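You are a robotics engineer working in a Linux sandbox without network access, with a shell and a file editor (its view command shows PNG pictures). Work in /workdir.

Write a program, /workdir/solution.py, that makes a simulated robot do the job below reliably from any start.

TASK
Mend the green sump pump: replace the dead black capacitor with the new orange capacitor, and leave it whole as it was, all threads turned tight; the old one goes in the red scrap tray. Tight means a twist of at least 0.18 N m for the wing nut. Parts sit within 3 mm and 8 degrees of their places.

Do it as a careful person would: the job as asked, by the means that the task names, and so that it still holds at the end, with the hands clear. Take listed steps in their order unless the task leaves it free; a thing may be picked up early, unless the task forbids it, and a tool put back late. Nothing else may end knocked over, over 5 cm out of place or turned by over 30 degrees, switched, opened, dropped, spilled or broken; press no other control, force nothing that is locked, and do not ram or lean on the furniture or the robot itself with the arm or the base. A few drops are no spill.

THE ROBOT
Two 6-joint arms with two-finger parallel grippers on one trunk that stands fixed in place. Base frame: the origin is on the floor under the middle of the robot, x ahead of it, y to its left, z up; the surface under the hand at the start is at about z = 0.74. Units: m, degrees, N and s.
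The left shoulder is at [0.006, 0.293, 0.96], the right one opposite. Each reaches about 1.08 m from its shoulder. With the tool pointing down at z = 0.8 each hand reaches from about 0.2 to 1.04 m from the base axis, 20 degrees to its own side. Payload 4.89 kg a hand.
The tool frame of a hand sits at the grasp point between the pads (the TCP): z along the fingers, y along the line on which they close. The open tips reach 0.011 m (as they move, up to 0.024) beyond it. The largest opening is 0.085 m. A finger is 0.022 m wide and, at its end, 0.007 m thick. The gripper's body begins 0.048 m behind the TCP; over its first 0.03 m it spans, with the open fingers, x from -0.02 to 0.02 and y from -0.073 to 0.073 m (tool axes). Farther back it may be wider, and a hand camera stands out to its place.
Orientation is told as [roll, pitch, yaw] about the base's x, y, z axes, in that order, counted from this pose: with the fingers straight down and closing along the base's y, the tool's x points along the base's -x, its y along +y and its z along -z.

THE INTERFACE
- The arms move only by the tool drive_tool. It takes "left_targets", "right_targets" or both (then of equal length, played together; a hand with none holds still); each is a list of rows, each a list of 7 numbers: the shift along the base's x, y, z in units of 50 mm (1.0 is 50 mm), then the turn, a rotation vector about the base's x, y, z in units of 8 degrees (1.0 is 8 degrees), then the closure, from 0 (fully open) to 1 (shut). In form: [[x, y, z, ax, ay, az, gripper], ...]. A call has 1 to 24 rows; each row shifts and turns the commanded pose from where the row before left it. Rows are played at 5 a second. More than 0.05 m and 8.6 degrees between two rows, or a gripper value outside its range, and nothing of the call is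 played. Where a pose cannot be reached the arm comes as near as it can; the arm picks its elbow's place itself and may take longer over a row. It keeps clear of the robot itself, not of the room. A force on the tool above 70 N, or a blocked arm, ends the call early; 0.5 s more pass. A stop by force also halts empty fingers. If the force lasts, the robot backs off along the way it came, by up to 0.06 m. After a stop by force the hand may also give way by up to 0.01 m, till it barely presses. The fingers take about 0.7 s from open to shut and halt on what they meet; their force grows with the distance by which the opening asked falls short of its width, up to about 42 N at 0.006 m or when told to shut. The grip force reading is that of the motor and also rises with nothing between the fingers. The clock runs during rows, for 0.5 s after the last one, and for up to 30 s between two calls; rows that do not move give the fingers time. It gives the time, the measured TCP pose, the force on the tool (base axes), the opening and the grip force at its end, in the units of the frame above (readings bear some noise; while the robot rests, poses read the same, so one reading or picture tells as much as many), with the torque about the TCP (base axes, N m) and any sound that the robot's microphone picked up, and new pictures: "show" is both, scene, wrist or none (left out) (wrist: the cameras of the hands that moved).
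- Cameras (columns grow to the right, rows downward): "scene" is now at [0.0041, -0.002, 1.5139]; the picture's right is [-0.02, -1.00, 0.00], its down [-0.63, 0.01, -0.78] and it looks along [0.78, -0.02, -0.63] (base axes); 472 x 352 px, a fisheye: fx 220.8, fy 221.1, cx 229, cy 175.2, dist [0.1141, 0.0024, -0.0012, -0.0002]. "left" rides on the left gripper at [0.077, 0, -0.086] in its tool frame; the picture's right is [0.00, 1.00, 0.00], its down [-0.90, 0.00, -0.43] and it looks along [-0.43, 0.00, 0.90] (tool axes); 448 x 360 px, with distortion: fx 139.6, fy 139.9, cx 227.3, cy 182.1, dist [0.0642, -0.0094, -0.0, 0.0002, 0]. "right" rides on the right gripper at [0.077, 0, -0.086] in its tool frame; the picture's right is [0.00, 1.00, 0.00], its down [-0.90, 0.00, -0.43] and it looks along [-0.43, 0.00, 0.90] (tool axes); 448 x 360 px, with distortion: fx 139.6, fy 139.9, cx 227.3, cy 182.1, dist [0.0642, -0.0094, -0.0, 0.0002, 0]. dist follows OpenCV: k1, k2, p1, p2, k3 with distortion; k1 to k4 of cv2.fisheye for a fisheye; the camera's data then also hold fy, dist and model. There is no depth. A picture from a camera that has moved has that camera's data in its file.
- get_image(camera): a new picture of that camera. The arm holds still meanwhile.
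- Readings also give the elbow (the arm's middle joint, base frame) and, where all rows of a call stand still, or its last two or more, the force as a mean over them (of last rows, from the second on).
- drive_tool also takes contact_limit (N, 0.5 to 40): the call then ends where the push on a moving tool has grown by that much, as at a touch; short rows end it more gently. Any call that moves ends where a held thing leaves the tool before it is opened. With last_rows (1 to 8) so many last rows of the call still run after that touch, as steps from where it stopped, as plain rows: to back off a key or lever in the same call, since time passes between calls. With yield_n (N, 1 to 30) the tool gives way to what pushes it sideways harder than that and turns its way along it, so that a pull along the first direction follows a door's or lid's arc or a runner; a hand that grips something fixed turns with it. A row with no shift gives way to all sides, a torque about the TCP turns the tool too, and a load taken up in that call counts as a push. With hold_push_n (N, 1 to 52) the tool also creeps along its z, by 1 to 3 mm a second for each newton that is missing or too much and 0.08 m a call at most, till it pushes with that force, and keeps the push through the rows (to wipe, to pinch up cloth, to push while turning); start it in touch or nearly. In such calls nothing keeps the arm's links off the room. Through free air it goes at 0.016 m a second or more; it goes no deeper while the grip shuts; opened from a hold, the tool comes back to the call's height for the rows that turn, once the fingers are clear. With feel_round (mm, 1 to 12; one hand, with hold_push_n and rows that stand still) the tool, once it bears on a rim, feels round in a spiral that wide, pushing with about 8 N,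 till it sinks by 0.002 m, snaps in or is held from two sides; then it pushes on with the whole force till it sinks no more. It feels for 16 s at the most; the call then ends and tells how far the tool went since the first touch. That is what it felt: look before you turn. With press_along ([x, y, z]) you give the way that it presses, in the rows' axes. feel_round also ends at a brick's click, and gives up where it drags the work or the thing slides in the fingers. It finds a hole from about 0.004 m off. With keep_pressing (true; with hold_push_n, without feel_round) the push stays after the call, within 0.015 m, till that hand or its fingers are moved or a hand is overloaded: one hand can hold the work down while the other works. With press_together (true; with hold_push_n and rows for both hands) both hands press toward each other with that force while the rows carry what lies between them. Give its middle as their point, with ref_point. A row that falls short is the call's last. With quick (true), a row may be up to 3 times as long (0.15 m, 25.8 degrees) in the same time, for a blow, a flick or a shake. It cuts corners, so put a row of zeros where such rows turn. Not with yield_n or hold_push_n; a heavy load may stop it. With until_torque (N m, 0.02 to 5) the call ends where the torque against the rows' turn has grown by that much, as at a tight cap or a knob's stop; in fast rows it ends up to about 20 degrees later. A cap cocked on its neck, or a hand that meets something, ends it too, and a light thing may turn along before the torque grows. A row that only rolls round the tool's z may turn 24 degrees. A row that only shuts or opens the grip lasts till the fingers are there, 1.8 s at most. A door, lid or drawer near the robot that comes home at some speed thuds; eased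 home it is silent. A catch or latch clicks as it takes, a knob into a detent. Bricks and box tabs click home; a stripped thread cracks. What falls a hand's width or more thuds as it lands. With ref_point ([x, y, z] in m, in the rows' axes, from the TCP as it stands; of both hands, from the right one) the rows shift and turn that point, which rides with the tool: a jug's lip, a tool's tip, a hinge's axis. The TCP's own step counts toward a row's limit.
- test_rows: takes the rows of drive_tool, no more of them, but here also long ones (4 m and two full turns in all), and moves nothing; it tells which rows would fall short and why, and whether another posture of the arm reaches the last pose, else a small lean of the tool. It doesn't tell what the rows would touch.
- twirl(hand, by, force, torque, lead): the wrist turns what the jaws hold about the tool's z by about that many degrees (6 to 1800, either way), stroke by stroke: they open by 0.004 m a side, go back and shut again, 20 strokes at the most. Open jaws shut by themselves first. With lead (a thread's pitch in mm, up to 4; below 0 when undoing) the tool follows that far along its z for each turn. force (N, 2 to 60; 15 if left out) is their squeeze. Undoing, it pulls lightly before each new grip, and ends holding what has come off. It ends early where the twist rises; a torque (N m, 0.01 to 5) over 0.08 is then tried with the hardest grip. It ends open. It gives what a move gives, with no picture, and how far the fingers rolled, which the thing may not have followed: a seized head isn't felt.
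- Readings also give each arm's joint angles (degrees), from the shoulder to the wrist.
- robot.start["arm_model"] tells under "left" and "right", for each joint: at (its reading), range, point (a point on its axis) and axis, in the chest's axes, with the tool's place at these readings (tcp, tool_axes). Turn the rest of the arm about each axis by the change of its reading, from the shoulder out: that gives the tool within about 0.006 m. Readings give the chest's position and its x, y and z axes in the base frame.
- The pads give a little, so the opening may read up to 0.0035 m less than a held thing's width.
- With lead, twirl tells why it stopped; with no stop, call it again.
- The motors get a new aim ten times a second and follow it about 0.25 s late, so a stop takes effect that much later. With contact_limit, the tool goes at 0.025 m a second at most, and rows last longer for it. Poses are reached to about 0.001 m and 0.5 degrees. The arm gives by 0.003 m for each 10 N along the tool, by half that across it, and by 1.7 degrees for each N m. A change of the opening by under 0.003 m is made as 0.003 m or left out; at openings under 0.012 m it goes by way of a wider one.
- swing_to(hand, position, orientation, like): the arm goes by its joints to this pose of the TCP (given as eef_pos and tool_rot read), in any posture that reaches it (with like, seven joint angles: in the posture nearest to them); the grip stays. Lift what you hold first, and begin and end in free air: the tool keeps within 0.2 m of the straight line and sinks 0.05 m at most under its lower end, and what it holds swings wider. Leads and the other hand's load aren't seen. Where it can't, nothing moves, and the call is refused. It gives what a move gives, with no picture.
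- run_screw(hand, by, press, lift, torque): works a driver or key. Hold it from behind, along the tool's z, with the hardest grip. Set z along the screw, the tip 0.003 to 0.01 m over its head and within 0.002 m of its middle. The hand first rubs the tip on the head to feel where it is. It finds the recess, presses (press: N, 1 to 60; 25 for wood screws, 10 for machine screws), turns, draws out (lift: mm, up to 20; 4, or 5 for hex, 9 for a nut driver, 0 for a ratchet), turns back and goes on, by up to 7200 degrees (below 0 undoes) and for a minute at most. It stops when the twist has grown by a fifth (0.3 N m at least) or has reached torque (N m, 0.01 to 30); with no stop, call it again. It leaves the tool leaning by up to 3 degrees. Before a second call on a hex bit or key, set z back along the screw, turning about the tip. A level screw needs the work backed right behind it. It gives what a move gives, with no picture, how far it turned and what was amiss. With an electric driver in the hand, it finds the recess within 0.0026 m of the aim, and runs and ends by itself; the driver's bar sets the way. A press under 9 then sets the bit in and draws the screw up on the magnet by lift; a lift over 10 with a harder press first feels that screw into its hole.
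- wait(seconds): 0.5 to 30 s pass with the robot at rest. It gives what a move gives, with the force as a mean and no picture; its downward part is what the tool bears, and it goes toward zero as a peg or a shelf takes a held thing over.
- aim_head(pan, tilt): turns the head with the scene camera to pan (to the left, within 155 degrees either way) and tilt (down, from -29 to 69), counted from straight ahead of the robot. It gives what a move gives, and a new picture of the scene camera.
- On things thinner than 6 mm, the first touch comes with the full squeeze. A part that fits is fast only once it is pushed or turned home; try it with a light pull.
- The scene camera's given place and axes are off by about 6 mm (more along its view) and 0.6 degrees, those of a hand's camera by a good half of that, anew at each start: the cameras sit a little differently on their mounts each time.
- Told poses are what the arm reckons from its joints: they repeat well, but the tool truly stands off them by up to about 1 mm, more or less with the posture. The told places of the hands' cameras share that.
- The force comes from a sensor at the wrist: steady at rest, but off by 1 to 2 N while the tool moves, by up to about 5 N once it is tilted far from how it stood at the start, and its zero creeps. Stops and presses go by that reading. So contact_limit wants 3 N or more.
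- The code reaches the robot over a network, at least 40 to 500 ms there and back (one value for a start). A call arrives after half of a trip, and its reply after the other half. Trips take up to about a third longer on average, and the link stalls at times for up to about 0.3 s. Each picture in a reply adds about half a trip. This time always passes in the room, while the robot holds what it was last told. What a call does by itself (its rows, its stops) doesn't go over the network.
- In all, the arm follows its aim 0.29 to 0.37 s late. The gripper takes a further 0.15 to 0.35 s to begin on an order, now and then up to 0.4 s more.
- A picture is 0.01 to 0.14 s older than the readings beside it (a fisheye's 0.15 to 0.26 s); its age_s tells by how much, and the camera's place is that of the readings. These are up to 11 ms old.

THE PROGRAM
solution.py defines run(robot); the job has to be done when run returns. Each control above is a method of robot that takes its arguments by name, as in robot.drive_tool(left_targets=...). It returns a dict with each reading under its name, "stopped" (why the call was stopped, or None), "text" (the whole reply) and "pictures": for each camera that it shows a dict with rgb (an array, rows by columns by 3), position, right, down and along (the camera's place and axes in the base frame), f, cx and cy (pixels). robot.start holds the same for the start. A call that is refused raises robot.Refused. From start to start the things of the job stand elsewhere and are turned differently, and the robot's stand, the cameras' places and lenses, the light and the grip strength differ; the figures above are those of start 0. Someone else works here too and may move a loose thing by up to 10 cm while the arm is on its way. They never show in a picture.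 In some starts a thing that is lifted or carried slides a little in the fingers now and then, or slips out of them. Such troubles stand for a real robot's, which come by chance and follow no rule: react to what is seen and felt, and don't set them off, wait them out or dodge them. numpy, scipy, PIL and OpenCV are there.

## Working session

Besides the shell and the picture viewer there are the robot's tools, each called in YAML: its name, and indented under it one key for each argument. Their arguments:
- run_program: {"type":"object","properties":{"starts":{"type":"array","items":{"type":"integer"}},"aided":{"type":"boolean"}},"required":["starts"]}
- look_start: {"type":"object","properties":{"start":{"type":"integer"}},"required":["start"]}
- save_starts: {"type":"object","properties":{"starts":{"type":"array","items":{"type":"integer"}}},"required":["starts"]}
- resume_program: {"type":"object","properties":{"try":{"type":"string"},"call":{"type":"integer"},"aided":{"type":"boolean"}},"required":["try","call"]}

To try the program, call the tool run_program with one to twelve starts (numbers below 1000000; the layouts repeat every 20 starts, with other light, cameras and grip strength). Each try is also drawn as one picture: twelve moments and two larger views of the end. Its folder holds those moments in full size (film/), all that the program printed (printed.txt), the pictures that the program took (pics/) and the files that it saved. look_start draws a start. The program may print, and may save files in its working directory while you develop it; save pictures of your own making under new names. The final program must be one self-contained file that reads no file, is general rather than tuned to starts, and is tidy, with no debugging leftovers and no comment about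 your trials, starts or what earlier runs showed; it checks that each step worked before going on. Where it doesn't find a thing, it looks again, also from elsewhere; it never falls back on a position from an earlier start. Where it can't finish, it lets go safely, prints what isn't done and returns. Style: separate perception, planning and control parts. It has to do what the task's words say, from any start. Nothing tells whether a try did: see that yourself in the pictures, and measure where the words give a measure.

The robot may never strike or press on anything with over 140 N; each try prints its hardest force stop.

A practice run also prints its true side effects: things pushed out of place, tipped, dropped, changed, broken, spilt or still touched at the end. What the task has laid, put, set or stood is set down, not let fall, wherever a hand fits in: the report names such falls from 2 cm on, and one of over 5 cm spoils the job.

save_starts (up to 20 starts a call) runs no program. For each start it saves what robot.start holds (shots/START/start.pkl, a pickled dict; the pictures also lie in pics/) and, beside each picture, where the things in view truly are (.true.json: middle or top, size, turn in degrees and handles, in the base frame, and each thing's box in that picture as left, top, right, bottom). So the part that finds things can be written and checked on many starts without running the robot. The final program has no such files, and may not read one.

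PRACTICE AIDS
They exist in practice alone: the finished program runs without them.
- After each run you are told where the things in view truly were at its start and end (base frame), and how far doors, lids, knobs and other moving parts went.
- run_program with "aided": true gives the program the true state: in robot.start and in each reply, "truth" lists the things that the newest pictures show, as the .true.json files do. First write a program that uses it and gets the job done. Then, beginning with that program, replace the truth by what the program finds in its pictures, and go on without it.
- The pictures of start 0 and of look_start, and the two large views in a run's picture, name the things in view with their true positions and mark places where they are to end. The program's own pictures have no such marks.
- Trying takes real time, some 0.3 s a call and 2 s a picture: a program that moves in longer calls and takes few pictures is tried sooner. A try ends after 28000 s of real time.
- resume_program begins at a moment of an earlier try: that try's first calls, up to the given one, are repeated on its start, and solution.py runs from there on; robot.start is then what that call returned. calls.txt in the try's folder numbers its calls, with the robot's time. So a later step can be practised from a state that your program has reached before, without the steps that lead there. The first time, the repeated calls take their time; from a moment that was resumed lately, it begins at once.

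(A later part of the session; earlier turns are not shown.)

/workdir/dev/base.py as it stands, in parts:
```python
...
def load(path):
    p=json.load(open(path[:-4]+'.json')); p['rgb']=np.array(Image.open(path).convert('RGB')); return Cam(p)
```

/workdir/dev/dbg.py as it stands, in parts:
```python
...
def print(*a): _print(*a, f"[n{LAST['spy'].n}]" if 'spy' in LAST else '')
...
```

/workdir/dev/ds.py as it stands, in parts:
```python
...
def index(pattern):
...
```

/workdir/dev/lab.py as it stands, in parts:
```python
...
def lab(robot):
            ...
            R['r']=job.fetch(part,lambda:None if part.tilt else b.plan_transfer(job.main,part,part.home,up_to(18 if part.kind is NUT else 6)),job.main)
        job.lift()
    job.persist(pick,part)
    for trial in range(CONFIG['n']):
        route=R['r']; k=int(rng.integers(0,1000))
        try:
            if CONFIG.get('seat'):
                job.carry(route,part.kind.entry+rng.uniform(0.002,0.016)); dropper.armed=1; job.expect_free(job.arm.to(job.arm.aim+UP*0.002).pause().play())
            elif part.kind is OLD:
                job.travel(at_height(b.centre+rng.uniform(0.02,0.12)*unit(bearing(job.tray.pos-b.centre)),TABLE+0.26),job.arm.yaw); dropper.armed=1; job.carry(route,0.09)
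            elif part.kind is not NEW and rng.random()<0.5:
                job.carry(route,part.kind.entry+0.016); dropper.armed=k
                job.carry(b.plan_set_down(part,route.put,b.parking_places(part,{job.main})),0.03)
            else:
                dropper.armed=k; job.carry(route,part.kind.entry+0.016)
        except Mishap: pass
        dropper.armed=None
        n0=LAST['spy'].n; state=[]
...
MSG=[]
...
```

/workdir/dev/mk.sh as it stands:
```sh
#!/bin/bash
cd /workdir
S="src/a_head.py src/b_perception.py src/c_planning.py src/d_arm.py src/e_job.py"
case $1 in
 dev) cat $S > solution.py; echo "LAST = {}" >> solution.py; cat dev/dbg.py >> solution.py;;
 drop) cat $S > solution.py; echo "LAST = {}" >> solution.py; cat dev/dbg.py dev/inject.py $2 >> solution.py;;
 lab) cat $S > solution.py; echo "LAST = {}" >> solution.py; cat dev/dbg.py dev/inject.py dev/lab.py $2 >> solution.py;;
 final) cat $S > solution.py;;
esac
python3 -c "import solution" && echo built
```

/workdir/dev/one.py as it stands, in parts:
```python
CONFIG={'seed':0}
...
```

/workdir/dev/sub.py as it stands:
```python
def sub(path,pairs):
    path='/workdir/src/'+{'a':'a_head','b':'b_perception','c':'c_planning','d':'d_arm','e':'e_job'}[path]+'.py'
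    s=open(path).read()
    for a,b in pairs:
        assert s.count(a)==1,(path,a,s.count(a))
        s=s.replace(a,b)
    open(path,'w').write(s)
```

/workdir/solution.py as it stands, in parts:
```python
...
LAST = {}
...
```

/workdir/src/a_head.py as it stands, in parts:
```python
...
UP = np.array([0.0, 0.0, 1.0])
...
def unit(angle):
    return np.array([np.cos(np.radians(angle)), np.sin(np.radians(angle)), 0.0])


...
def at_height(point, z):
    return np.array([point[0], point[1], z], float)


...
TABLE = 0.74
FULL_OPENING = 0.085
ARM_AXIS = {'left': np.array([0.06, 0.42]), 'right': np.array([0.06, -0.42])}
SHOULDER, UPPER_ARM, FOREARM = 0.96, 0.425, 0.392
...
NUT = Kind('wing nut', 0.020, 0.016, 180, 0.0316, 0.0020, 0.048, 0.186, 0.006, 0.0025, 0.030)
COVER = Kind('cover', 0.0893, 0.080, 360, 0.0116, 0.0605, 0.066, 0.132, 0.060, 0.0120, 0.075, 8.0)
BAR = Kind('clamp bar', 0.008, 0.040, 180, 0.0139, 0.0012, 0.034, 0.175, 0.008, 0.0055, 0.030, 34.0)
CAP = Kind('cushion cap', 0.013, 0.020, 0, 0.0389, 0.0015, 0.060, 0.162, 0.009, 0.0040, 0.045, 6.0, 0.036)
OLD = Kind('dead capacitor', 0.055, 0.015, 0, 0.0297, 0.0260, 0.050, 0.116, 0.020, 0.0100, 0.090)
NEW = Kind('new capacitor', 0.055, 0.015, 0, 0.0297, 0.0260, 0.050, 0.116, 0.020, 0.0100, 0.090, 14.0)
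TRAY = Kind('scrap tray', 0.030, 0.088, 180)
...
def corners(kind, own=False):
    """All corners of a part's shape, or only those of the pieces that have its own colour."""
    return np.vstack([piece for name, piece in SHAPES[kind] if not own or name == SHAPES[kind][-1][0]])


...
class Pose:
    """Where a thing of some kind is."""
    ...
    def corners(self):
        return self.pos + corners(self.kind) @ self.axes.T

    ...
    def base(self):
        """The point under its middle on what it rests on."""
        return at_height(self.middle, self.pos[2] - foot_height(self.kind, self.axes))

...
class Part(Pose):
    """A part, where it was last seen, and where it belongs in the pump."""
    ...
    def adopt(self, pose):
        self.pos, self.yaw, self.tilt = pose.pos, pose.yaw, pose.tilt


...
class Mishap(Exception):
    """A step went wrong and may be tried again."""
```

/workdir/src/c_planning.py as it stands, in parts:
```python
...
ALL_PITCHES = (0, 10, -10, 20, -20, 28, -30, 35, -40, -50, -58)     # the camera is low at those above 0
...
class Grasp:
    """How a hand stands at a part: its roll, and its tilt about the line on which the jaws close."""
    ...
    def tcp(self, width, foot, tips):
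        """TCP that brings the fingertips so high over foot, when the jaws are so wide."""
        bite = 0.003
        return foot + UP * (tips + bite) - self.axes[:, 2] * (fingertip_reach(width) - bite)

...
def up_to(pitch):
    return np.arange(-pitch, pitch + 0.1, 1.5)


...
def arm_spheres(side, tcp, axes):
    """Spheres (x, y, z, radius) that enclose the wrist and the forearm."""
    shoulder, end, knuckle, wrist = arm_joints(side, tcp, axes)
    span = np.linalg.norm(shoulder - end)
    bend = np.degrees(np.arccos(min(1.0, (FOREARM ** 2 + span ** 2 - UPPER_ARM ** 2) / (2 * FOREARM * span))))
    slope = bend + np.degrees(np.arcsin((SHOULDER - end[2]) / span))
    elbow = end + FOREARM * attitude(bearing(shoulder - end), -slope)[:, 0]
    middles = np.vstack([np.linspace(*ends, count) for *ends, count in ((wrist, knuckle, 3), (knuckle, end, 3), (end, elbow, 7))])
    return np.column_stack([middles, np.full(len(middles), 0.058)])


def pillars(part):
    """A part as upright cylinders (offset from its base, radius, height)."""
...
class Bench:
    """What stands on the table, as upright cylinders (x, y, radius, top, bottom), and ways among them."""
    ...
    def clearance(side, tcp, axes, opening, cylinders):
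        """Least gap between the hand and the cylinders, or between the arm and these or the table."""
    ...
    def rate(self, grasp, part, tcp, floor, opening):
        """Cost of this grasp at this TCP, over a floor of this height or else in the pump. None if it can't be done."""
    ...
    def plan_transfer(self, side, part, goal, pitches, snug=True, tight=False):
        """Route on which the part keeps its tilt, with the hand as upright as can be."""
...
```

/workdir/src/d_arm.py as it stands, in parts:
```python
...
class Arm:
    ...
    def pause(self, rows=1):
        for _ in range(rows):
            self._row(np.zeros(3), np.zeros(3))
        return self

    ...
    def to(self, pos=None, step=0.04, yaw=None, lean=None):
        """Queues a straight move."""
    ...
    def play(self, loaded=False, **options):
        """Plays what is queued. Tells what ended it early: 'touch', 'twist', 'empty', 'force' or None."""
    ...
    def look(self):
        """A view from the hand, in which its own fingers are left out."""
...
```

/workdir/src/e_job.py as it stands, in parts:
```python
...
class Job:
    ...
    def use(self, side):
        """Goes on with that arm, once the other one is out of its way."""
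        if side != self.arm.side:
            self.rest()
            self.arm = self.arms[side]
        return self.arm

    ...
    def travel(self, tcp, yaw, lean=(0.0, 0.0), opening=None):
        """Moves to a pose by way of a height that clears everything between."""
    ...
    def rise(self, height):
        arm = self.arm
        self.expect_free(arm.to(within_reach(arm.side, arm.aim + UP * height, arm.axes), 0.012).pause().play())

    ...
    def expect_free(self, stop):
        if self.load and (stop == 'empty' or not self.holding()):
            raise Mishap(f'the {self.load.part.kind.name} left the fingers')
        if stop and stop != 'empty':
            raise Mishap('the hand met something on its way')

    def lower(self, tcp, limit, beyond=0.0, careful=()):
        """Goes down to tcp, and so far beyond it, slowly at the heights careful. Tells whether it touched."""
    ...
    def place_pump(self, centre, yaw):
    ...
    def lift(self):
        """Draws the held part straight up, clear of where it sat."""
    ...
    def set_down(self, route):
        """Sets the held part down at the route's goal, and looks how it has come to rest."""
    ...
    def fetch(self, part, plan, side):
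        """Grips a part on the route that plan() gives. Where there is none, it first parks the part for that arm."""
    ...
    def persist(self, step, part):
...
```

```bash
cd /workdir; python3 dev/fin.py '049*'; python3 dev/story.py 049_start176 118 206 | cut -c1-140 | grep -v "free_hand\|touch_top"; echo; python3 dev/story.py 049_start183 128 146 | cut -c1-140| grep -v "free_hand\|touch_top";  python3 dev/story.py 049_start183 262 290 | cut -c1-140
```

```text
049_start176 orange(-12,0,-35;0) cushion(4,83,-172;180) bar(-282,-1,-174;0) cover(-219,182,-116;16) nuts [0.974, 0.975, 0.975] twist [] snap 0 crack 0 thud 0
049_start177 orange(-11,0,-35;0) cushion(-11,0,-10;0) bar(-12,0,1;0) cover(0,-1,0;0) nuts [0.93, 0.93, 0.93] twist [0.44, 0.44, 0.43] snap 1 crack 0 thud 0
049_start178 orange(-12,0,-35;0) cushion(-11,0,-10;0) bar(-12,0,1;0) cover(0,-1,0;0) nuts [0.93, 0.93, 0.93] twist [0.39, 0.44, 0.41] snap 1 crack 0 thud 0
049_start179 orange(-12,1,-35;0) cushion(-13,1,-10;0) bar(-12,0,1;0) cover(-1,0,0;0) nuts [0.93, 0.93, 0.93] twist [0.4, 0.36, 0.33] snap 1 crack 0 thud 0
049_start180 orange(-11,0,-35;0) cushion(-12,0,-10;0) bar(-12,0,1;0) cover(0,-1,0;0) nuts [0.93, 0.93, 0.93] twist [0.58, 0.4, 0.44] snap 1 crack 0 thud 0
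049_start181 orange(-12,0,-35;0) cushion(-12,1,-10;0) bar(-12,0,1;0) cover(-1,0,0;0) nuts [0.93, 0.93, 0.93] twist [0.45, 0.34, 0.47] snap 1 crack 0 thud 0
049_start182 orange(-12,-1,-35;0) cushion(-12,0,-10;0) bar(-12,0,1;0) cover(0,0,0;0) nuts [0.93, 0.93, 0.93] twist [0.35, 0.38, 0.52] snap 1 crack 0 thud 0
049_start183 orange(-11,1,-35;0) cushion(-11,0,-10;0) bar(-197,-52,-174;0) cover(-60,-200,-132;0) nuts [0.974, 0.975, 0.975] twist [] snap 0 crack 0 thud 0
118 put_aside/set_down/sight B(525 119 740 y40 t0) T(525 119 750 y-49 t0)
120 park/take/grip l[745 19 1005] r[-0 0 -90] w66.5 B(745 19 872 y90 t0) T(757 20 918 y-90 t0)
121 park/take/grip/lower l[745 19 956] r[-0 0 -90] w66.5 B(745 19 872 y90 t0) T(757 20 918 y-90 t0)
122 park/take/grip l[745 19 956] r[-0 0 -90] w11.5 B(745 19 872 y90 t0) T(757 20 918 y-90 t0)
123 park/lift l[745 19 1031] r[-0 0 -90] w11.5 B(745 19 872 y90 t0) T(757 20 993 y-90 t0)
124 park/set_down/carry l[455 239 1031] r[0 0 -90] w0.0 F[0 -0 -0] stopped in row 1: the held thing left the tool B(745 19 872 y90 t0) T(538
127 recover/sits_in_pump l[744 18 1065] r[-0 0 -90] w66.1 B(745 19 932 y90 t0) T(538 202 802 y-90 t16)
131 recover/sits_in_pump/rise l[744 18 1000] r[-0 0 -90] w0.0 B(745 19 932 y90 t0) T(538 202 802 y-90 t16)
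142 recover/search l[825 218 1050] r[0 0 0] w85.1 B(745 19 932 y90 t0) T(538 202 802 y-90 t16)
145 park/take/grip l[746 18 967] r[-0 0 -90] w34.3 B(745 19 915 y90 t0) T(745 20 919 y-90 t0)
146 park/take/grip/lower l[744 18 940] r[-0 0 -90] w34.3 B(745 19 915 y90 t0) T(745 20 919 y-90 t0)
147 park/take/grip l[745 18 940] r[-0 0 -90] w14.0 B(745 19 915 y90 t0) T(745 20 919 y-90 t0)
148 park/lift l[744 18 970] r[-0 0 -90] w14.0 B(745 19 915 y90 t0) T(745 20 949 y-90 t0)
149 park/set_down/carry l[475 18 795] r[0 0 -90] w14.0 B(745 19 915 y90 t0) T(475 19 774 y-90 t0)
150 park/set_down/lower l[475 19 765] r[-0 0 -90] w14.0 F[0 -1 -0] touch B(745 19 915 y90 t0) T(475 19 744 y-90 t0)
151 park/set_down/release l[475 19 765] r[-0 0 -90] w33.9 B(475 19 740 y-270 t0) T(475 19 744 y-90 t0)
152 park/set_down/release/rise l[475 18 791] r[-0 0 -90] w33.9 B(475 19 740 y-270 t0) T(475 19 744 y-90 t0)
153 park/set_down/sight B(475 19 740 y-270 t0) T(475 19 744 y-90 t0)
155 park/take/grip l[745 19 958] r[0 0 -90] w59.8 B(745 19 902 y90 t0)
156 park/take/grip/lower l[745 18 926] r[0 0 -90] w59.8 B(745 19 902 y90 t0)
157 park/take/grip l[745 18 926] r[0 0 -90] w38.8 B(745 19 902 y90 t0)
158 park/lift l[744 18 970] r[0 0 -90] w38.8 B(745 19 902 y90 t0)
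159 park/set_down/carry l[771 241 977] r[-0 -0 0] w36.4 F[-0 -0 -0] stopped in row 1: the held thing left the tool B(745 19 902 y90 t0)
162 recover/sits_in_pump l[745 18 966] r[0 0 -90] w60.5 B(745 19 911 y90 t0)
165 recover/sits_in_pump/rise l[745 19 954] r[0 0 -90] w0.0 B(745 19 911 y90 t0)
168 recover/search l[771 190 1050] r[0 -0 -0] w85.1 B(745 19 911 y90 t0) T(761 103 746 y-20 t180)
171 scrap/take/grip l[745 18 954] r[0 -0 -90] w50.4 B(745 19 856 y90 t0) T(745 20 883 y-90 t0)
172 scrap/take/grip/lower l[745 18 906] r[0 -0 -90] w50.4 B(745 19 856 y90 t0) T(745 20 883 y-90 t0)
173 scrap/take/grip l[745 18 906] r[0 -0 -90] w30.1 B(745 19 856 y90 t0) T(745 20 883 y-90 t0)
174 scrap/lift l[744 19 995] r[0 -0 -90] w30.1 B(745 19 856 y90 t0) T(745 20 973 y-90 t0)
175 scrap/carry l[651 212 884] r[0 0 -120] w30.1 B(745 19 856 y90 t0) T(651 213 862 y-120 t0)
176 scrap/find_tray/sight B(651 211 740 y96 t0) T(661 215 755 y-83 t0)
177 scrap/set_down/carry l[661 214 823] r[0 0 -105] w30.1 B(745 19 856 y90 t0) T(661 216 801 y-105 t0)
178 scrap/set_down/lower l[662 214 794] r[0 0 -105] w30.1 F[-0 -0 0] touch B(745 19 856 y90 t0) T(661 216 771 y-105 t0)
179 scrap/set_down/release l[662 214 794] r[0 0 -105] w50.4 B(661 215 744 y75 t0) T(661 216 771 y-105 t0)
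180 scrap/set_down/release/rise l[661 214 843] r[0 0 -105] w50.4 B(661 215 744 y75 t0) T(661 216 771 y-105 t0)
181 scrap/set_down/sight B(661 215 744 y75 t0) T(661 216 771 y-105 t0)
184 take/look_closely l[645 -133 839] r[0 0 90] w50.4 B(645 -133 740 y-180 t0) T(648 -127 767 y95 t0)
186 take/grip l[648 -128 838] r[0 0 90] w50.4 B(648 -129 740 y-180 t0) T(648 -127 767 y95 t0)
187 take/grip/lower l[647 -128 789] r[0 0 90] w50.4 B(648 -129 740 y-180 t0) T(648 -127 767 y95 t0)
188 take/grip l[647 -128 790] r[0 0 90] w29.7 B(648 -129 740 y-180 t0) T(648 -127 768 y96 t0)
189 load_sag B(648 -129 740 y-180 t0) T(648 -127 768 y96 t0)
190 lift l[647 -128 820] r[0 0 90] w29.7 B(648 -129 740 y-180 t0) T(648 -127 798 y96 t0)
191 carry l[744 18 942] r[0 0 90] w29.7 B(648 -129 740 y-180 t0) T(744 20 920 y96 t0)
192 load_sag B(648 -129 740 y-180 t0) T(744 20 920 y96 t0)
193 feel_in/lower l[745 18 906] r[0 0 90] w29.7 F[-0 -0 1] touch B(648 -129 740 y-180 t0) T(745 20 883 y96 t0)
194 release l[745 18 906] r[0 0 90] w50.4 B(745 19 856 y90 t0) T(745 20 883 y96 t0)
195 release/rise l[744 18 954] r[0 0 90] w50.4 B(745 19 856 y90 t0) T(745 20 883 y96 t0)
201 press_home l[744 19 935] r[-0 0 90] w0.0 B(745 19 856 y90 t0) T(745 20 883 y96 t0)
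202 press_home/rise l[744 18 954] r[0 0 90] w0.0 B(745 19 856 y90 t0) T(745 20 883 y96 t0)
205 recover/search l[761 149 1050] r[0 0 0] w85.1 B(761 99 753 y0 t180)

128 park/set_down/carry r[385 -160 976] r[-0 -0 -90] w0.0 F[0 -0 0] stopped in row 1: the held thing left the tool B(646 -80 915 y90 t0)
131 recover/sits_in_pump r[646 -80 976] r[0 0 90] w33.9 B(646 -80 923 y90 t0)
137 recover/search r[665 -81 1051] r[0 0 -0] w84.7 B(646 -80 915 y90 t0) T(460 -132 744 y-21 t0)
140 park/take/grip r[645 -80 958] r[0 0 -90] w60.0 B(646 -80 902 y90 t0) T(645 -80 908 y-90 t0)
141 park/take/grip/lower r[646 -81 926] r[0 0 -90] w60.0 B(646 -80 902 y90 t0) T(645 -80 908 y-90 t0)
142 park/take/grip r[646 -81 926] r[0 0 -90] w39.1 B(646 -80 902 y90 t0) T(645 -80 909 y-90 t2)
143 park/lift r[645 -80 971] r[0 0 -90] w39.1 B(646 -80 902 y90 t0) T(645 -80 954 y-90 t2)
144 park/set_down/carry r[565 -164 977] r[0 0 -149] w36.5 F[0 -0 1] stopped in row 1: the held thing left the tool B(646 -80 902 y90 t0) T(5
262 load_sag B(467 -269 740 y0 t0) T(466 -269 747 y7 t0)
263 lift r[467 -269 794] r[-0 0 30] w36.8 B(467 -269 740 y0 t0) T(466 -269 776 y7 t0)
265 carry r[645 -80 951] r[0 0 90] w36.8 B(467 -269 740 y0 t0) T(645 -81 934 y67 t0)
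266 load_sag B(467 -269 740 y0 t0) T(645 -81 934 y67 t0)
267 feel_in/lower r[646 -80 927] r[-0 0 90] w38.9 F[0 -0 2] touch B(467 -269 740 y0 t0) T(646 -81 909 y67 t4)
268 release r[646 -80 927] r[-0 0 90] w60.3 B(646 -80 902 y90 t0) T(646 -80 908 y67 t0)
269 release/rise r[646 -80 958] r[-0 0 90] w60.3 B(646 -80 902 y90 t0) T(646 -80 908 y67 t0)
270 press_home/touch_top r[646 -80 958] r[-0 0 90] w0.0 B(646 -80 902 y90 t0) T(646 -80 908 y67 t0)
271 press_home/touch_top/lower r[646 -80 939] r[-0 0 90] w0.0 F[-0 -0 2] touch B(646 -80 902 y90 t0) T(646 -80 908 y67 t0)
273 press_home r[646 -80 939] r[-0 0 90] w0.0 B(646 -80 902 y90 t0) T(646 -80 908 y67 t0)
274 press_home/rise r[645 -80 958] r[-0 0 90] w0.0 B(646 -80 902 y90 t0) T(646 -80 908 y67 t0)
275 recover/free_hand r[645 -80 958] r[-0 0 90] w40.0 B(462 -131 740 y160 t0) T(460 -132 744 y-21 t0)
276 recover/free_hand/rise r[645 -80 998] r[-0 0 90] w40.0 B(462 -131 740 y160 t0) T(460 -132 744 y-21 t0)
285 recover/search r[720 116 1050] r[0 0 0] w84.7 B(462 -131 740 y160 t0) T(460 -132 744 y-21 t0)
287 recover/free_hand r[720 116 1049] r[0 -0 0] w84.7 B(461 -131 740 y159 t0) T(460 -132 744 y-21 t0)
288 recover/free_hand/rise r[706 105 1089] r[0 -0 0] w84.7 B(461 -131 740 y159 t0) T(460 -132 744 y-21 t0)
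289 recover/search r[461 -82 1049] r[0 -0 0] w84.7 B(461 -131 740 y159 t0) T(460 -132 744 y-21 t0)
```

```bash
cd /workdir/dev; python3 - <<'E'
from sub import sub
sub('c',[('''    def plan_set_down(self, part, grasp, places):''','''    def plan_dragging(self, part, sides):
        """Grasp with which shut fingers, pressed on a part, draw it out of a corner, and the shift; or None."""
        cylinders = self.cylinders(part)

        def room(shift):
            points = np.array([part.base + offset + shift for offset, _, _ in pillars(part)])
            gaps = np.linalg.norm(points[:, None, :2] - cylinders[:, :2], axis=2) - cylinders[:, 2]
            return np.log(np.clip(gaps.min(), 0.001, 0.07))

        shifts = sorted((0.07 * unit(angle) for angle in range(0, 360, 15)),
                        key=lambda shift: shift[0] - sum(room(shift * share) for share in (0.2, 0.5, 1.0)))
        for shift, pitch, side, yaw in product(shifts[:3], ALL_PITCHES, sides, range(0, 360, 15)):
            grasp = Grasp(side, yaw, pitch)
            if all(self.rate(grasp, part, grasp.atop(part) + shift * share, part.base[2], 0.0) is not None
                   for share in (0.0, 0.5, 1.0)):
                return grasp, shift
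        return None

    def plan_set_down(self, part, grasp, places):'''),
('''    def over(self, part):
''','''    def atop(self, part):
        """TCP at which the shut fingers rest on the part."""
        return self.tcp(0.0, at_height(part.middle, part.corners[:, 2].max()), self.corner)

    def over(self, part):
''')])
sub('e',[('''        if route is None:
            raise Mishap(f'no way was found to move the {part.kind.name}')
        self.lift()
        self.set_down(route)
''','''        if route:
            self.lift()
            self.set_down(route)
        else:
            self.drag(part, sides)

    def drag(self, part, sides):
        """Draws a part that the jaws can't get round out of its corner, with the shut fingers pressed on it."""
        plan = None if part.aloft or part.kind is COVER else self.bench.plan_dragging(part, sides)
        if plan is None:
            raise Mishap(f'no way was found to move the {part.kind.name}')
        grasp, shift = plan
        arm = self.use(grasp.side)
        self.travel(grasp.atop(part) + UP * 0.02, grasp.yaw, grasp.lean, 0.0)
        self.lower(grasp.atop(part), 3.0, beyond=part.top - part.base[2])
        start = arm.pos
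        arm.to(start - UP * 0.0015).play(loaded=True)
        arm.to(arm.aim + shift, 0.005).play(contact_limit=15.0)
        part.pos = part.pos + at_height(arm.pos - start, 0.0)
        self.rise(0.04)
''')])
E
cat > x_drag.py <<'E'
def x(robot):
    job=Job(robot); S=SETUP
    job.main=S['main']; job.arm=job.arms[S['arm']]
    for a in job.arms.values(): a.opening=min(a.width,FULL_OPENING)
    job.bench=b=Bench(np.array([*S['C'],TABLE]),job.parts,job.tray)
    job.place_pump(b.centre,0.0)
    for p,(x,y,z,yaw,tilt) in zip([*job.parts,job.tray],S['P']):
        if z<0.8: p.fitted=False
        p.adopt(Pose(p.kind,np.array([x,y,z]),yaw,tilt))
    b.views=[job.arm.look()]
    part=getattr(job,S['part']) if isinstance(S['part'],str) else job.nuts[S['part']]
    def step(part):
        job.fetch(part,lambda:None if part.tilt else b.plan_transfer(job.main,part,part.home,up_to(18 if part.kind is NUT else 6)),job.main); job.lift()
    d=Job.drag
    def drag(self,part,sides):
        d(self,part,sides); t=min([t for t in LAST['truth'] if 'centre' in t],key=lambda t:np.linalg.norm(np.array(t['centre'])-part.middle))
        print('dragged',np.round(part.middle,3),t['name'],t['centre'],t['tilt'])
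    Job.drag=drag
    job.persist(step,part); print('ok')
_run=x
E
cat > s176.py <<'E'
SETUP=dict(main='left',arm='left',C=(0.745,0.019),part='cap',P=[(.565,.05,.74,160,0),(.565,-.03,.74,141,0),(.525,.119,.74,41,0),(.528,.202,.74,90,0),(.475,.019,.74,90,0),(.761,.101,.753,0,180),(.661,.216,.744,0,0),(.745,.019,.856,0,0),(.661,.215,.74,97,0)])
E
cat > s183.py <<'E'
SETUP=dict(main='right',arm='right',C=(0.646,-0.080),part='bar',P=[(.466,-.11,.74,23,0),(.476,-.19,.74,140,0),(.465,-.03,.74,42,0),(.585,-.28,.74,90,0),(.461,-.131,.74,160,0),(.646,-.08,.902,0,0),(.515,.118,.744,0,0),(.646,-.08,.856,0,0),(.513,.118,.74,121,0)])
E
cat > mkx.sh <<'E'
#!/bin/bash
cd /workdir; cat src/a_head.py src/b_perception.py src/c_planning.py src/d_arm.py src/e_job.py > solution.py; echo "LAST = {}" >> solution.py; cat dev/dbg.py "$@" >> solution.py; python3 -c "import solution" && echo built
E
chmod +x mkx.sh; ./mkx.sh dev/x_drag.py dev/s176.py
```

```text
built
```

resume_program:
  try: "049_start176"
  call: 207
  aided: true

```text
start 176: the program ran to its end; ended at 799 s after 72 calls; force stops 0; side effects: none; picture: runs/050_start176/film.png
truly, at the start (base frame, m): new orange capacitor middle [0.648, -0.127, 0.767], turned 95.0 degrees; sump pump cover middle [0.757, 0.02, 0.918], turned -90.0 degrees; wing nut middle [0.711, 0.079, 0.93], turned -90.0 degrees; wing nut middle [0.711, -0.039, 0.93], turned -90.0 degrees; red scrap tray top [0.652, 0.214, 0.744], turned -83.0 degrees
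truly, at the end (base frame, m): new orange capacitor middle [0.745, 0.02, 0.883], turned 96.0 degrees; red cushion cap middle [0.761, 0.103, 0.746], turned -20.0 degrees; sump pump cover middle [0.538, 0.202, 0.802], turned -90.0 degrees; clamp bar middle [0.475, 0.019, 0.744], turned -90.0 degrees; wing nut middle [0.565, 0.05, 0.75], turned 70.0 degrees; wing nut middle [0.565, -0.03, 0.75], turned 51.0 degrees; wing nut middle [0.525, 0.119, 0.75], turned -49.0 degrees; dead black capacitor middle [0.661, 0.216, 0.771], turned -105.0 degrees; red scrap tray top [0.661, 0.215, 0.744], turned -83.0 degrees; green sump pump middle [0.754, 0.008, 0.836], turned -90.0 degrees; red scrap tray middle [0.661, 0.215, 0.755], turned -83.0 degrees
Trouble: no way was found to move the cushion cap. [n1]
Trouble: no way was found to move the cushion cap. [n7]
Trouble: no way was found to move the cushion cap. [n19]
Trouble: no way was found to move the cushion cap. [n37]
Traceback (most recent call last):
  File "solution.py", line 1740, in persist
    self.recover(part)
    ~~~~~~~~~~~~^^^^^^
  File "solution.py", line 1769, in recover
    self.search(part, near)
    ~~~~~~~~~~~^^^^^^^^^^^^
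  File "solution.py", line 1395, in search
    raise Failure(f'the {part.kind.name} was not found')
<run_path>.Failure: the cushion cap was not found

calls 72 t 798.7 cpu 111.6 [n72]
```

```bash
cd /workdir; cat > dev/off.py <<'E'
import sys; exec(open('/workdir/src/a_head.py').read()); exec(open('/workdir/src/b_perception.py').read()); exec(open('/workdir/src/c_planning.py').read())
def bench(S):
    parts=[Part(k) for k in (NUT,NUT,NUT,COVER,BAR,CAP,OLD,NEW)]; tray=Part(TRAY)
    b=Bench(np.array([*S['C'],TABLE]),parts,tray)
    for p,(x,y,z,yaw,tilt) in zip([*parts,tray],S['P']): p.adopt(Pose(p.kind,np.array([x,y,z]),yaw,tilt))
    return b,parts
E
python3 - <<'E'
exec(open('dev/off.py').read()); exec(open('dev/s176.py').read())
b,P=bench(SETUP); part=P[5]; cyl=b.cylinders(part); cyl=cyl[cyl[:,3]>TABLE]
R=[]
for pitch,side,yaw in product(ALL_PITCHES,ARM_AXIS,range(0,360,15)):
    g=Grasp(side,yaw,pitch); t=g.atop(part)
    R.append((round(b.clearance(side,t,g.axes,0.0,cyl)*1000),pitch,side,yaw,b.rate(g,part,t,TABLE,0.0)))
R.sort(key=lambda r:-r[0]); print(R[:14]); print([r for r in R if r[4] is not None][:10])
E
ls runs/050_start176/pics | head -8
```

```text
[(1, -50, 'right', 135, None), (1, -50, 'right', 150, None), (0, -40, 'left', 135, None), (0, -40, 'right', 135, None), (0, -50, 'right', 165, None), (-1, -40, 'left', 60, None), (-1, -40, 'left', 120, None), (-1, -40, 'right', 60, None), (-1, -50, 'left', 60, None), (-1, -50, 'left', 75, None), (-1, -50, 'right', 60, None), (-1, -50, 'right', 75, None), (-1, -50, 'right', 90, None), (-1, -50, 'right', 105, None)]
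[]
252_left.json
252_left.png
257_left.json
257_left.png
259_left.json
259_left.png
264_left.json
264_left.png
```

View /workdir/runs/050_start176/film.png

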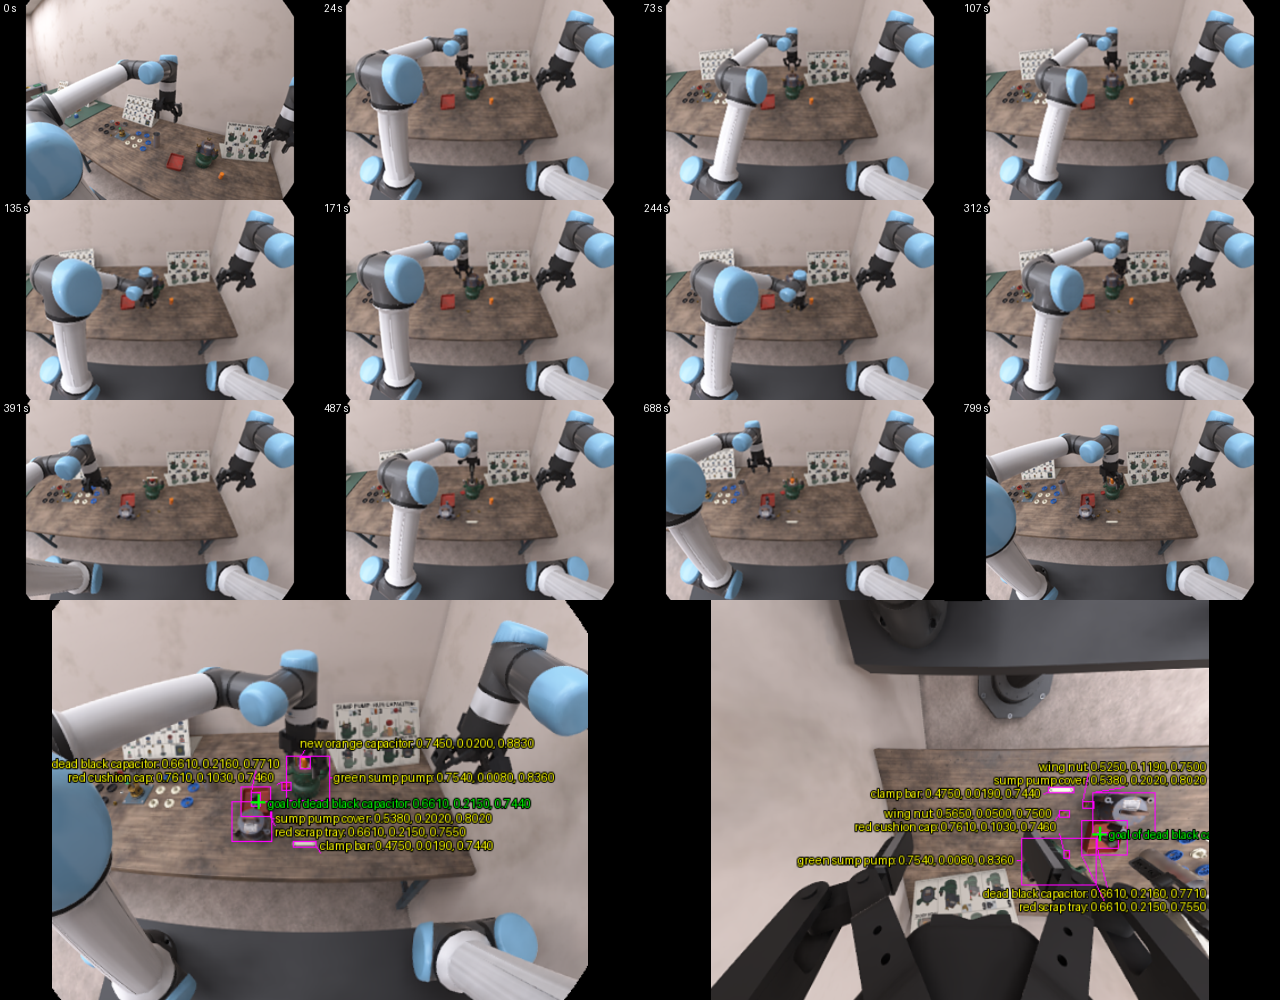

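```bash
cd /workdir/dev; python3 - <<'E'
from sub import sub
sub('c',[('''        for shift, pitch, side, yaw in product(shifts[:3], ALL_PITCHES, sides, range(0, 360, 15)):
            grasp = Grasp(side, yaw, pitch)
            if all(self.rate(grasp, part, grasp.atop(part) + shift * share, part.base[2], 0.0) is not None
                   for share in (0.0, 0.5, 1.0)):
                return grasp, shift
        return None
''','''        grasps = [Grasp(*stance, tight=True) for stance in product(sides, range(0, 360, 15), ALL_PITCHES)]
        for shift in shifts[:3]:
            costs = {grasp: [self.rate(grasp, part, grasp.atop(part) + shift * share, part.base[2], 0.0)
                             for share in (0.0, 0.5, 1.0)] for grasp in grasps}
            feasible = [grasp for grasp in grasps if None not in costs[grasp]]
            if feasible:
                return min(feasible, key=lambda grasp: sum(costs[grasp]) - 2.5 * abs(grasp.pitch)), shift
        return None
''')])
E
cd ..; python3 - <<'E'
import time
exec(open('dev/off.py').read())
for f,i in (('s176',5),('s183',4)):
    exec(open(f'dev/{f}.py').read()); b,P=bench(SETUP); t=time.time(); print(b.plan_dragging(P[i],list(ARM_AXIS)),time.time()-t)
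E
dev/mkx.sh dev/x_drag.py dev/s176.py
```

```text
(Grasp(side='left', yaw=285, pitch=20, tight=True), array([-0.06062178,  0.035     ,  0.        ])) 3.2031023502349854
(Grasp(side='left', yaw=45, pitch=28, tight=True), array([-0.06761481, -0.01811733,  0.        ])) 5.2200963497161865
built<string>:142: RuntimeWarning: invalid value encountered in arccos
```

resume_program:
  try: "049_start176"
  call: 207
  aided: true

```text
start 176: the program ran to its end; ended at 634 s after 7 calls; force stops 0; side effects: none; picture: runs/051_start176/film.png
truly, at the start (base frame, m): new orange capacitor middle [0.648, -0.127, 0.767], turned 95.0 degrees; sump pump cover middle [0.757, 0.02, 0.918], turned -90.0 degrees; wing nut middle [0.711, 0.079, 0.93], turned -90.0 degrees; wing nut middle [0.711, -0.039, 0.93], turned -90.0 degrees; red scrap tray top [0.652, 0.214, 0.744], turned -83.0 degrees
truly, at the end (base frame, m): 
Traceback (most recent call last):
  File "solution.py", line 1524, in fetch
    self.park(part, side)
    ~~~~~~~~~^^^^^^^^^^^^
  File "solution.py", line 1501, in park
    self.drag(part, sides)
    ~~~~~~~~~^^^^^^^^^^^^^
  File "solution.py", line 1868, in drag
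    d(self,part,sides); t=min([t for t in LAST['truth'] if 'centre' in t],key=lambda t:np.linalg.norm(np.array(t['centre'])-part.middle))
                          ~~~^^^^^^^^^^^^^^^^^^^^^^^^^^^^^^^^^^^^^^^^^^^^^^^^^^^^^^^^^^^^^^^^^^^^^^^^^^^^^^^^^^^^^^^^^^^^^^^^^^^^^^^^^^^^
ValueError: min() iterable argument is empty

calls 7 t 634.5 cpu 26.1 [n7]
```

```bash
cd /workdir/dev; python3 - <<'E'
from sub import sub
sub('c',[('''    bend = np.degrees(np.arccos(min(1.0, (FOREARM ** 2 + span ** 2 - UPPER_ARM ** 2) / (2 * FOREARM * span))))
''','''    bend = np.degrees(np.arccos(np.clip((FOREARM ** 2 + span ** 2 - UPPER_ARM ** 2) / (2 * FOREARM * span), -1, 1)))
''')])
s=open('x_drag.py').read()
s=s.replace("d(self,part,sides); t=min(","d(self,part,sides); self.arm.look(); t=min(").replace("part.middle))\n","part.middle),default={'name':0,'centre':0,'tilt':0})\n")
open('x_drag.py','w').write(s)
E
cd ..; dev/mkx.sh dev/x_drag.py dev/s176.py
```

```text
built
```

resume_program:
  try: "049_start176"
  call: 207
  aided: true

```text
start 176: the program ran to its end; ended at 953 s after 155 calls; force stops 0; side effects: none; picture: runs/052_start176/film.png
truly, at the start (base frame, m): new orange capacitor middle [0.648, -0.127, 0.767], turned 95.0 degrees; sump pump cover middle [0.757, 0.02, 0.918], turned -90.0 degrees; wing nut middle [0.711, 0.079, 0.93], turned -90.0 degrees; wing nut middle [0.711, -0.039, 0.93], turned -90.0 degrees; red scrap tray top [0.652, 0.214, 0.744], turned -83.0 degrees
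truly, at the end (base frame, m): new orange capacitor middle [0.745, 0.02, 0.883], turned 96.0 degrees; red cushion cap middle [0.699, 0.135, 0.746], turned -20.0 degrees; sump pump cover middle [0.538, 0.202, 0.802], turned -90.0 degrees; clamp bar middle [0.475, 0.019, 0.744], turned -90.0 degrees; wing nut middle [0.565, 0.05, 0.75], turned 70.0 degrees; wing nut middle [0.565, -0.03, 0.75], turned 51.0 degrees; wing nut middle [0.525, 0.119, 0.75], turned -49.0 degrees; dead black capacitor middle [0.661, 0.216, 0.771], turned -105.0 degrees; red scrap tray top [0.661, 0.215, 0.744], turned -83.0 degrees; green sump pump middle [0.754, 0.008, 0.836], turned -90.0 degrees; red scrap tray middle [0.661, 0.215, 0.755], turned -83.0 degrees
dragged [0.702 0.136 0.746] 0 0 0 [n8]
Trouble: the cushion cap left the fingers. [n16]
Trouble: the hand met something on its way. [n31]
Trouble: the fingers did not close on the cushion cap. [n46]
Trouble: the cushion cap left the fingers. [n68]
Trouble: the fingers did not close on the cushion cap. [n93]
Trouble: the fingers did not close on the cushion cap. [n120]
Traceback (most recent call last):
  File "solution.py", line 1742, in persist
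    self.recover(part)
    ~~~~~~~~~~~~^^^^^^
  File "solution.py", line 1771, in recover
    self.search(part, near)
    ~~~~~~~~~~~^^^^^^^^^^^^
  File "solution.py", line 1397, in search
    raise Failure(f'the {part.kind.name} was not found')
<run_path>.Failure: the cushion cap was not found

calls 155 t 952.6 cpu 67.7 [n155]
```

```bash
cd /workdir; python3 dev/story.py 052_start176 1 48 | cut -c1-150| grep -v "free_hand\|touch_top"; cat dev/looks.py | head -30
```

```text
1 x
3 x/step/park/drag/drag l[759 107 799] r[-0 -20 -75] w0.0 B(761 101 753 y0 t180) T(761 103 746 y-20 t180)
4 x/step/park/drag/drag/lower l[760 107 770] r[0 -20 -75] w0.0 F[0 -1 0] touch B(761 101 753 y0 t180) T(761 103 746 y-20 t180)
6 x/step/park/drag/drag l[700 142 770] r[0 -20 -75] w0.0 B(761 101 753 y0 t180) T(706 136 747 y-19 t178)
7 x/step/park/drag/drag/rise l[699 142 809] r[0 -20 -75] w0.0 B(702 136 753 y0 t180)
8 x/step/park/drag B(702 136 753 y0 t180)
11 x/step/park/take/look_closely l[700 145 822] r[-0 -4 -78] w60.9 B(699 150 760 y-78 t90)
13 x/step/park/take/grip l[701 147 823] r[-0 -3 -79] w60.9 B(703 137 760 y101 t90)
14 x/step/park/take/grip/lower l[700 147 774] r[-0 -3 -79] w60.9 B(703 137 760 y101 t90)
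15 x/step/park/take/grip l[700 147 775] r[-0 -3 -79] w36.7 B(703 137 760 y101 t90) T(704 136 746 y-19 t180)
16 x/step/park/lift l[701 146 804] r[-0 -3 -79] w36.7 B(703 137 760 y101 t90)
19 x/recover/sits_in_pump l[745 18 966] r[0 -0 -90] w60.9 B(745 19 911 y90 t0)
22 x/recover/sits_in_pump/rise l[745 18 954] r[0 -0 -90] w0.0 B(745 19 911 y90 t0)
25 x/recover/search l[700 96 1050] r[0 -0 0] w85.1 B(745 19 911 y90 t0)
28 x/step/park/take/look_closely l[693 133 825] r[0 -28 9] w48.3 B(708 135 760 y-171 t90)
31 x/step/park/take/grip l[685 130 846] r[-0 -10 9] w48.3 F[-0 -0 -1] touch B(681 130 760 y10 t90)
38 x/recover/search l[765 20 1050] r[0 0 0] w85.1 B(681 130 760 y10 t90)
42 x/step/park/take/look_closely l[699 146 823] r[0 -4 -81] w60.5 B(699 150 760 y-81 t90)
44 x/step/park/take/grip l[701 146 823] r[0 -3 -78] w60.5 B(703 136 760 y102 t90)
45 x/step/park/take/grip/lower l[701 146 774] r[0 -3 -78] w60.5 B(703 136 760 y102 t90)
46 x/step/park/take/grip l[701 146 775] r[0 -3 -78] w36.4 B(703 136 760 y102 t90) T(704 136 746 y-19 t180)
"""python3 dev/looks.py run n1,n2,... : crops about the true part with the best fit from the current source"""
import sys; sys.path.insert(0,'/workdir/dev')
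from per import *
run=sys.argv[1]; ns=[int(x) for x in sys.argv[2].split(',')]
D=[e for e in index(run) if e['n'] in ns]; ims=[]
for e in D:
    p=pic(e); v=View(p); kind=KINDS[e['part'][0]]
    c=[t for t in e['truth'] if NAMES[kind.name] in t['name'] and 'centre' in t]
    t=min(c,key=lambda t:np.linalg.norm(np.array(t['centre'])-e['part'][1])) if c else None
    mid=np.array(t['centre']) if t else e['part'][1]
    near=at_height(mid,t['foot_top_z'][0] if t and t['foot_top_z'][0]>0.743 else TABLE)
    S=sightings(v,Part(kind,tilt=e['part'][4]),near,0.04)
    print(e['n'],t and (t['centre'],t['yaw'],t['tilt']),[(np.round((s.middle-mid)*1000).astype(int).tolist(),round(s.yaw),s.tilt,round(s.quality,2),round(s.agreement,2)) for s in S[:4]])
    ims.append(cv2.resize(p['rgb'],(300,300),interpolation=cv2.INTER_AREA))
    s=S[0] if S else Pose(kind,mid); r=max(20,1.5*max(kind.height,2*kind.radius)*140/np.linalg.norm(mid-v.origin)*0.8)
    ims+= [overlay(p,v,kind,s,r,300,str(e['n'])),overlay(p,v,kind,s,r,300,'',SHAPES[kind][-1][0])]
sheet(ims,min(6,len(ims)) if len(ims)>6 else 3,'/workdir/tmp/v.png')
```

```bash
cd /workdir/dev; python3 - <<'E'
from sub import sub
s=open('../src/c_planning.py').read()
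a=s.index('        def room(shift):'); b=s.index('    def plan_set_down')
sub('c',[(s[a:b],'''        def room(shift):
            return min((np.linalg.norm((part.base + offset + shift)[:2] - cylinders[:, :2], axis=1) - cylinders[:, 2]).min()
                       - radius for offset, radius, _ in pillars(part))

        def cost(grasp, shift):
            costs = [self.rate(grasp, part, grasp.atop(part) + shift * share, part.base[2], 0.0) for share in (0, 0.5, 1)]
            return np.inf if None in costs else sum(costs) - 2.5 * abs(grasp.pitch)

        shifts = [length * unit(angle) for length in (0.07, 0.12) for angle in range(0, 360, 15)]
        shifts = [shift for shift in shifts
                  if min(room(shift * share) for share in np.linspace(0.1, 1.0, 10)) > min(room(0.0), 0.0) - 0.002]
        grasps = [Grasp(*stance, tight=True) for stance in product(sides, range(0, 360, 30), ALL_PITCHES)]
        for shift in sorted(shifts, key=lambda shift: 0.1 * shift[0] - min(room(shift), 0.05))[:8]:
            grasp = min(grasps, key=lambda grasp: cost(grasp, shift))
            if cost(grasp, shift) < np.inf:
                return grasp, shift
        return None

''')])
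E
cd ..; python3 - <<'E'
import time
exec(open('dev/off.py').read())
for f,i in (('s176',5),('s183',4)):
    exec(open(f'dev/{f}.py').read()); b,P=bench(SETUP); t=time.time(); print(b.plan_dragging(P[i],list(ARM_AXIS)),time.time()-t)
E
dev/mkx.sh dev/x_drag.py dev/s176.py
```

```text
(Grasp(side='left', yaw=270, pitch=20, tight=True), array([-1.20000000e-01,  1.46957616e-17,  0.00000000e+00])) 1.8684818744659424
(Grasp(side='left', yaw=30, pitch=28, tight=True), array([-1.20000000e-01,  1.46957616e-17,  0.00000000e+00])) 2.7047595977783203
built
```

resume_program:
  try: "049_start176"
  call: 207
  aided: true

```text
start 176: the program ran to its end; ended at 767 s after 60 calls; force stops 0; side effects: sump cushion is still touched; picture: runs/053_start176/film.png
truly, at the start (base frame, m): new orange capacitor middle [0.648, -0.127, 0.767], turned 95.0 degrees; sump pump cover middle [0.757, 0.02, 0.918], turned -90.0 degrees; wing nut middle [0.711, 0.079, 0.93], turned -90.0 degrees; wing nut middle [0.711, -0.039, 0.93], turned -90.0 degrees; red scrap tray top [0.652, 0.214, 0.744], turned -83.0 degrees
truly, at the end (base frame, m): red cushion cap middle [0.584, -0.11, 0.777], turned 41.0 degrees; sump pump cover middle [0.538, 0.202, 0.802], turned -90.0 degrees; clamp bar middle [0.475, 0.019, 0.744], turned -90.0 degrees; wing nut middle [0.565, 0.05, 0.75], turned 70.0 degrees; wing nut middle [0.565, -0.03, 0.75], turned 51.0 degrees; wing nut middle [0.525, 0.119, 0.75], turned -49.0 degrees; green sump pump middle [0.753, 0.008, 0.836], turned -90.0 degrees; red scrap tray middle [0.661, 0.215, 0.755], turned -83.0 degrees; leaflet middle [0.986, -0.313, 0.873], turned -79.0 degrees
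dragged [0.696 0.103 0.746] red cushion cap [0.704, 0.109, 0.746] 180 [n8]
ok [n60]
calls 60 t 767.0 cpu 34.2 [n60]
```

```bash
cd /workdir; dev/mkx.sh dev/x_drag.py dev/s183.py
```

```text
built
```

resume_program:
  try: "049_start183"
  call: 278
  aided: true

```text
start 183: the program ran to its end; ended at 748 s after 20 calls; force stops 0; side effects: sump bar is still touched; picture: runs/054_start183/film.png
truly, at the start (base frame, m): new orange capacitor middle [0.782, 0.01, 0.767], turned 137.0 degrees; sump pump cover middle [0.657, -0.08, 0.918], turned -90.0 degrees; wing nut middle [0.713, -0.08, 0.93], turned -90.0 degrees; wing nut middle [0.611, -0.021, 0.93], turned -90.0 degrees; wing nut middle [0.611, -0.139, 0.93], turned -90.0 degrees; red scrap tray top [0.513, 0.118, 0.744], turned -59.0 degrees; casing tube middle [0.655, 0.33, 0.809], turned -90.0 degrees; green sump pump middle [0.653, -0.092, 0.836], turned -90.0 degrees
truly, at the end (base frame, m): new orange capacitor middle [0.646, -0.079, 0.883], turned 77.0 degrees; red cushion cap middle [0.646, -0.08, 0.908], turned 67.0 degrees; sump pump cover middle [0.597, -0.28, 0.786], turned -90.0 degrees; clamp bar middle [0.418, -0.129, 0.773], turned -21.0 degrees; wing nut middle [0.466, -0.11, 0.75], turned -67.0 degrees; wing nut middle [0.476, -0.19, 0.75], turned 50.0 degrees; wing nut middle [0.465, -0.03, 0.75], turned -48.0 degrees; dead black capacitor middle [0.515, 0.118, 0.771], turned -75.0 degrees; red scrap tray top [0.513, 0.118, 0.744], turned -59.0 degrees; green sump pump middle [0.654, -0.092, 0.836], turned -90.0 degrees; red scrap tray middle [0.513, 0.118, 0.755], turned -59.0 degrees
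dragged [ 0.342 -0.132  0.744] clamp bar [0.418, -0.13, 0.744] 0 [n8]
ok [n20]
calls 20 t 747.7 cpu 8.6 [n20]
```

```bash
cd /workdir/dev; python3 - <<'E'
s=open('lab.py').read()
s=s.replace("""            elif part.kind is OLD:
                job.travel(""","""            elif CONFIG.get('close'):
                job.travel(at_height(b.centre+rng.uniform(0.062,0.085)*unit(rng.uniform(60,300))+0.6*part.kind.radius*0,TABLE+0.225+np.linalg.norm(job.load.offset)),job.arm.yaw); dropper.armed=1; job.expect_free(job.arm.to(job.arm.aim+UP*0.002).pause().play())
            elif part.kind is OLD:
                job.travel(""")
s+='''
_drag=Job.drag
def drag(self,part,sides):
    MSG.append('DRAG@%d'%LAST['spy'].n) if MSG else None
    _drag(self,part,sides)
Job.drag=drag
'''
open('lab.py','w').write(s)
E
cd ..; echo "CONFIG={'seed':1,'kinds':['nut','nut','cap','new'],'n':7,'close':1}" > dev/lab_close.py; dev/mk.sh lab dev/lab_close.py
```

```text
built
```

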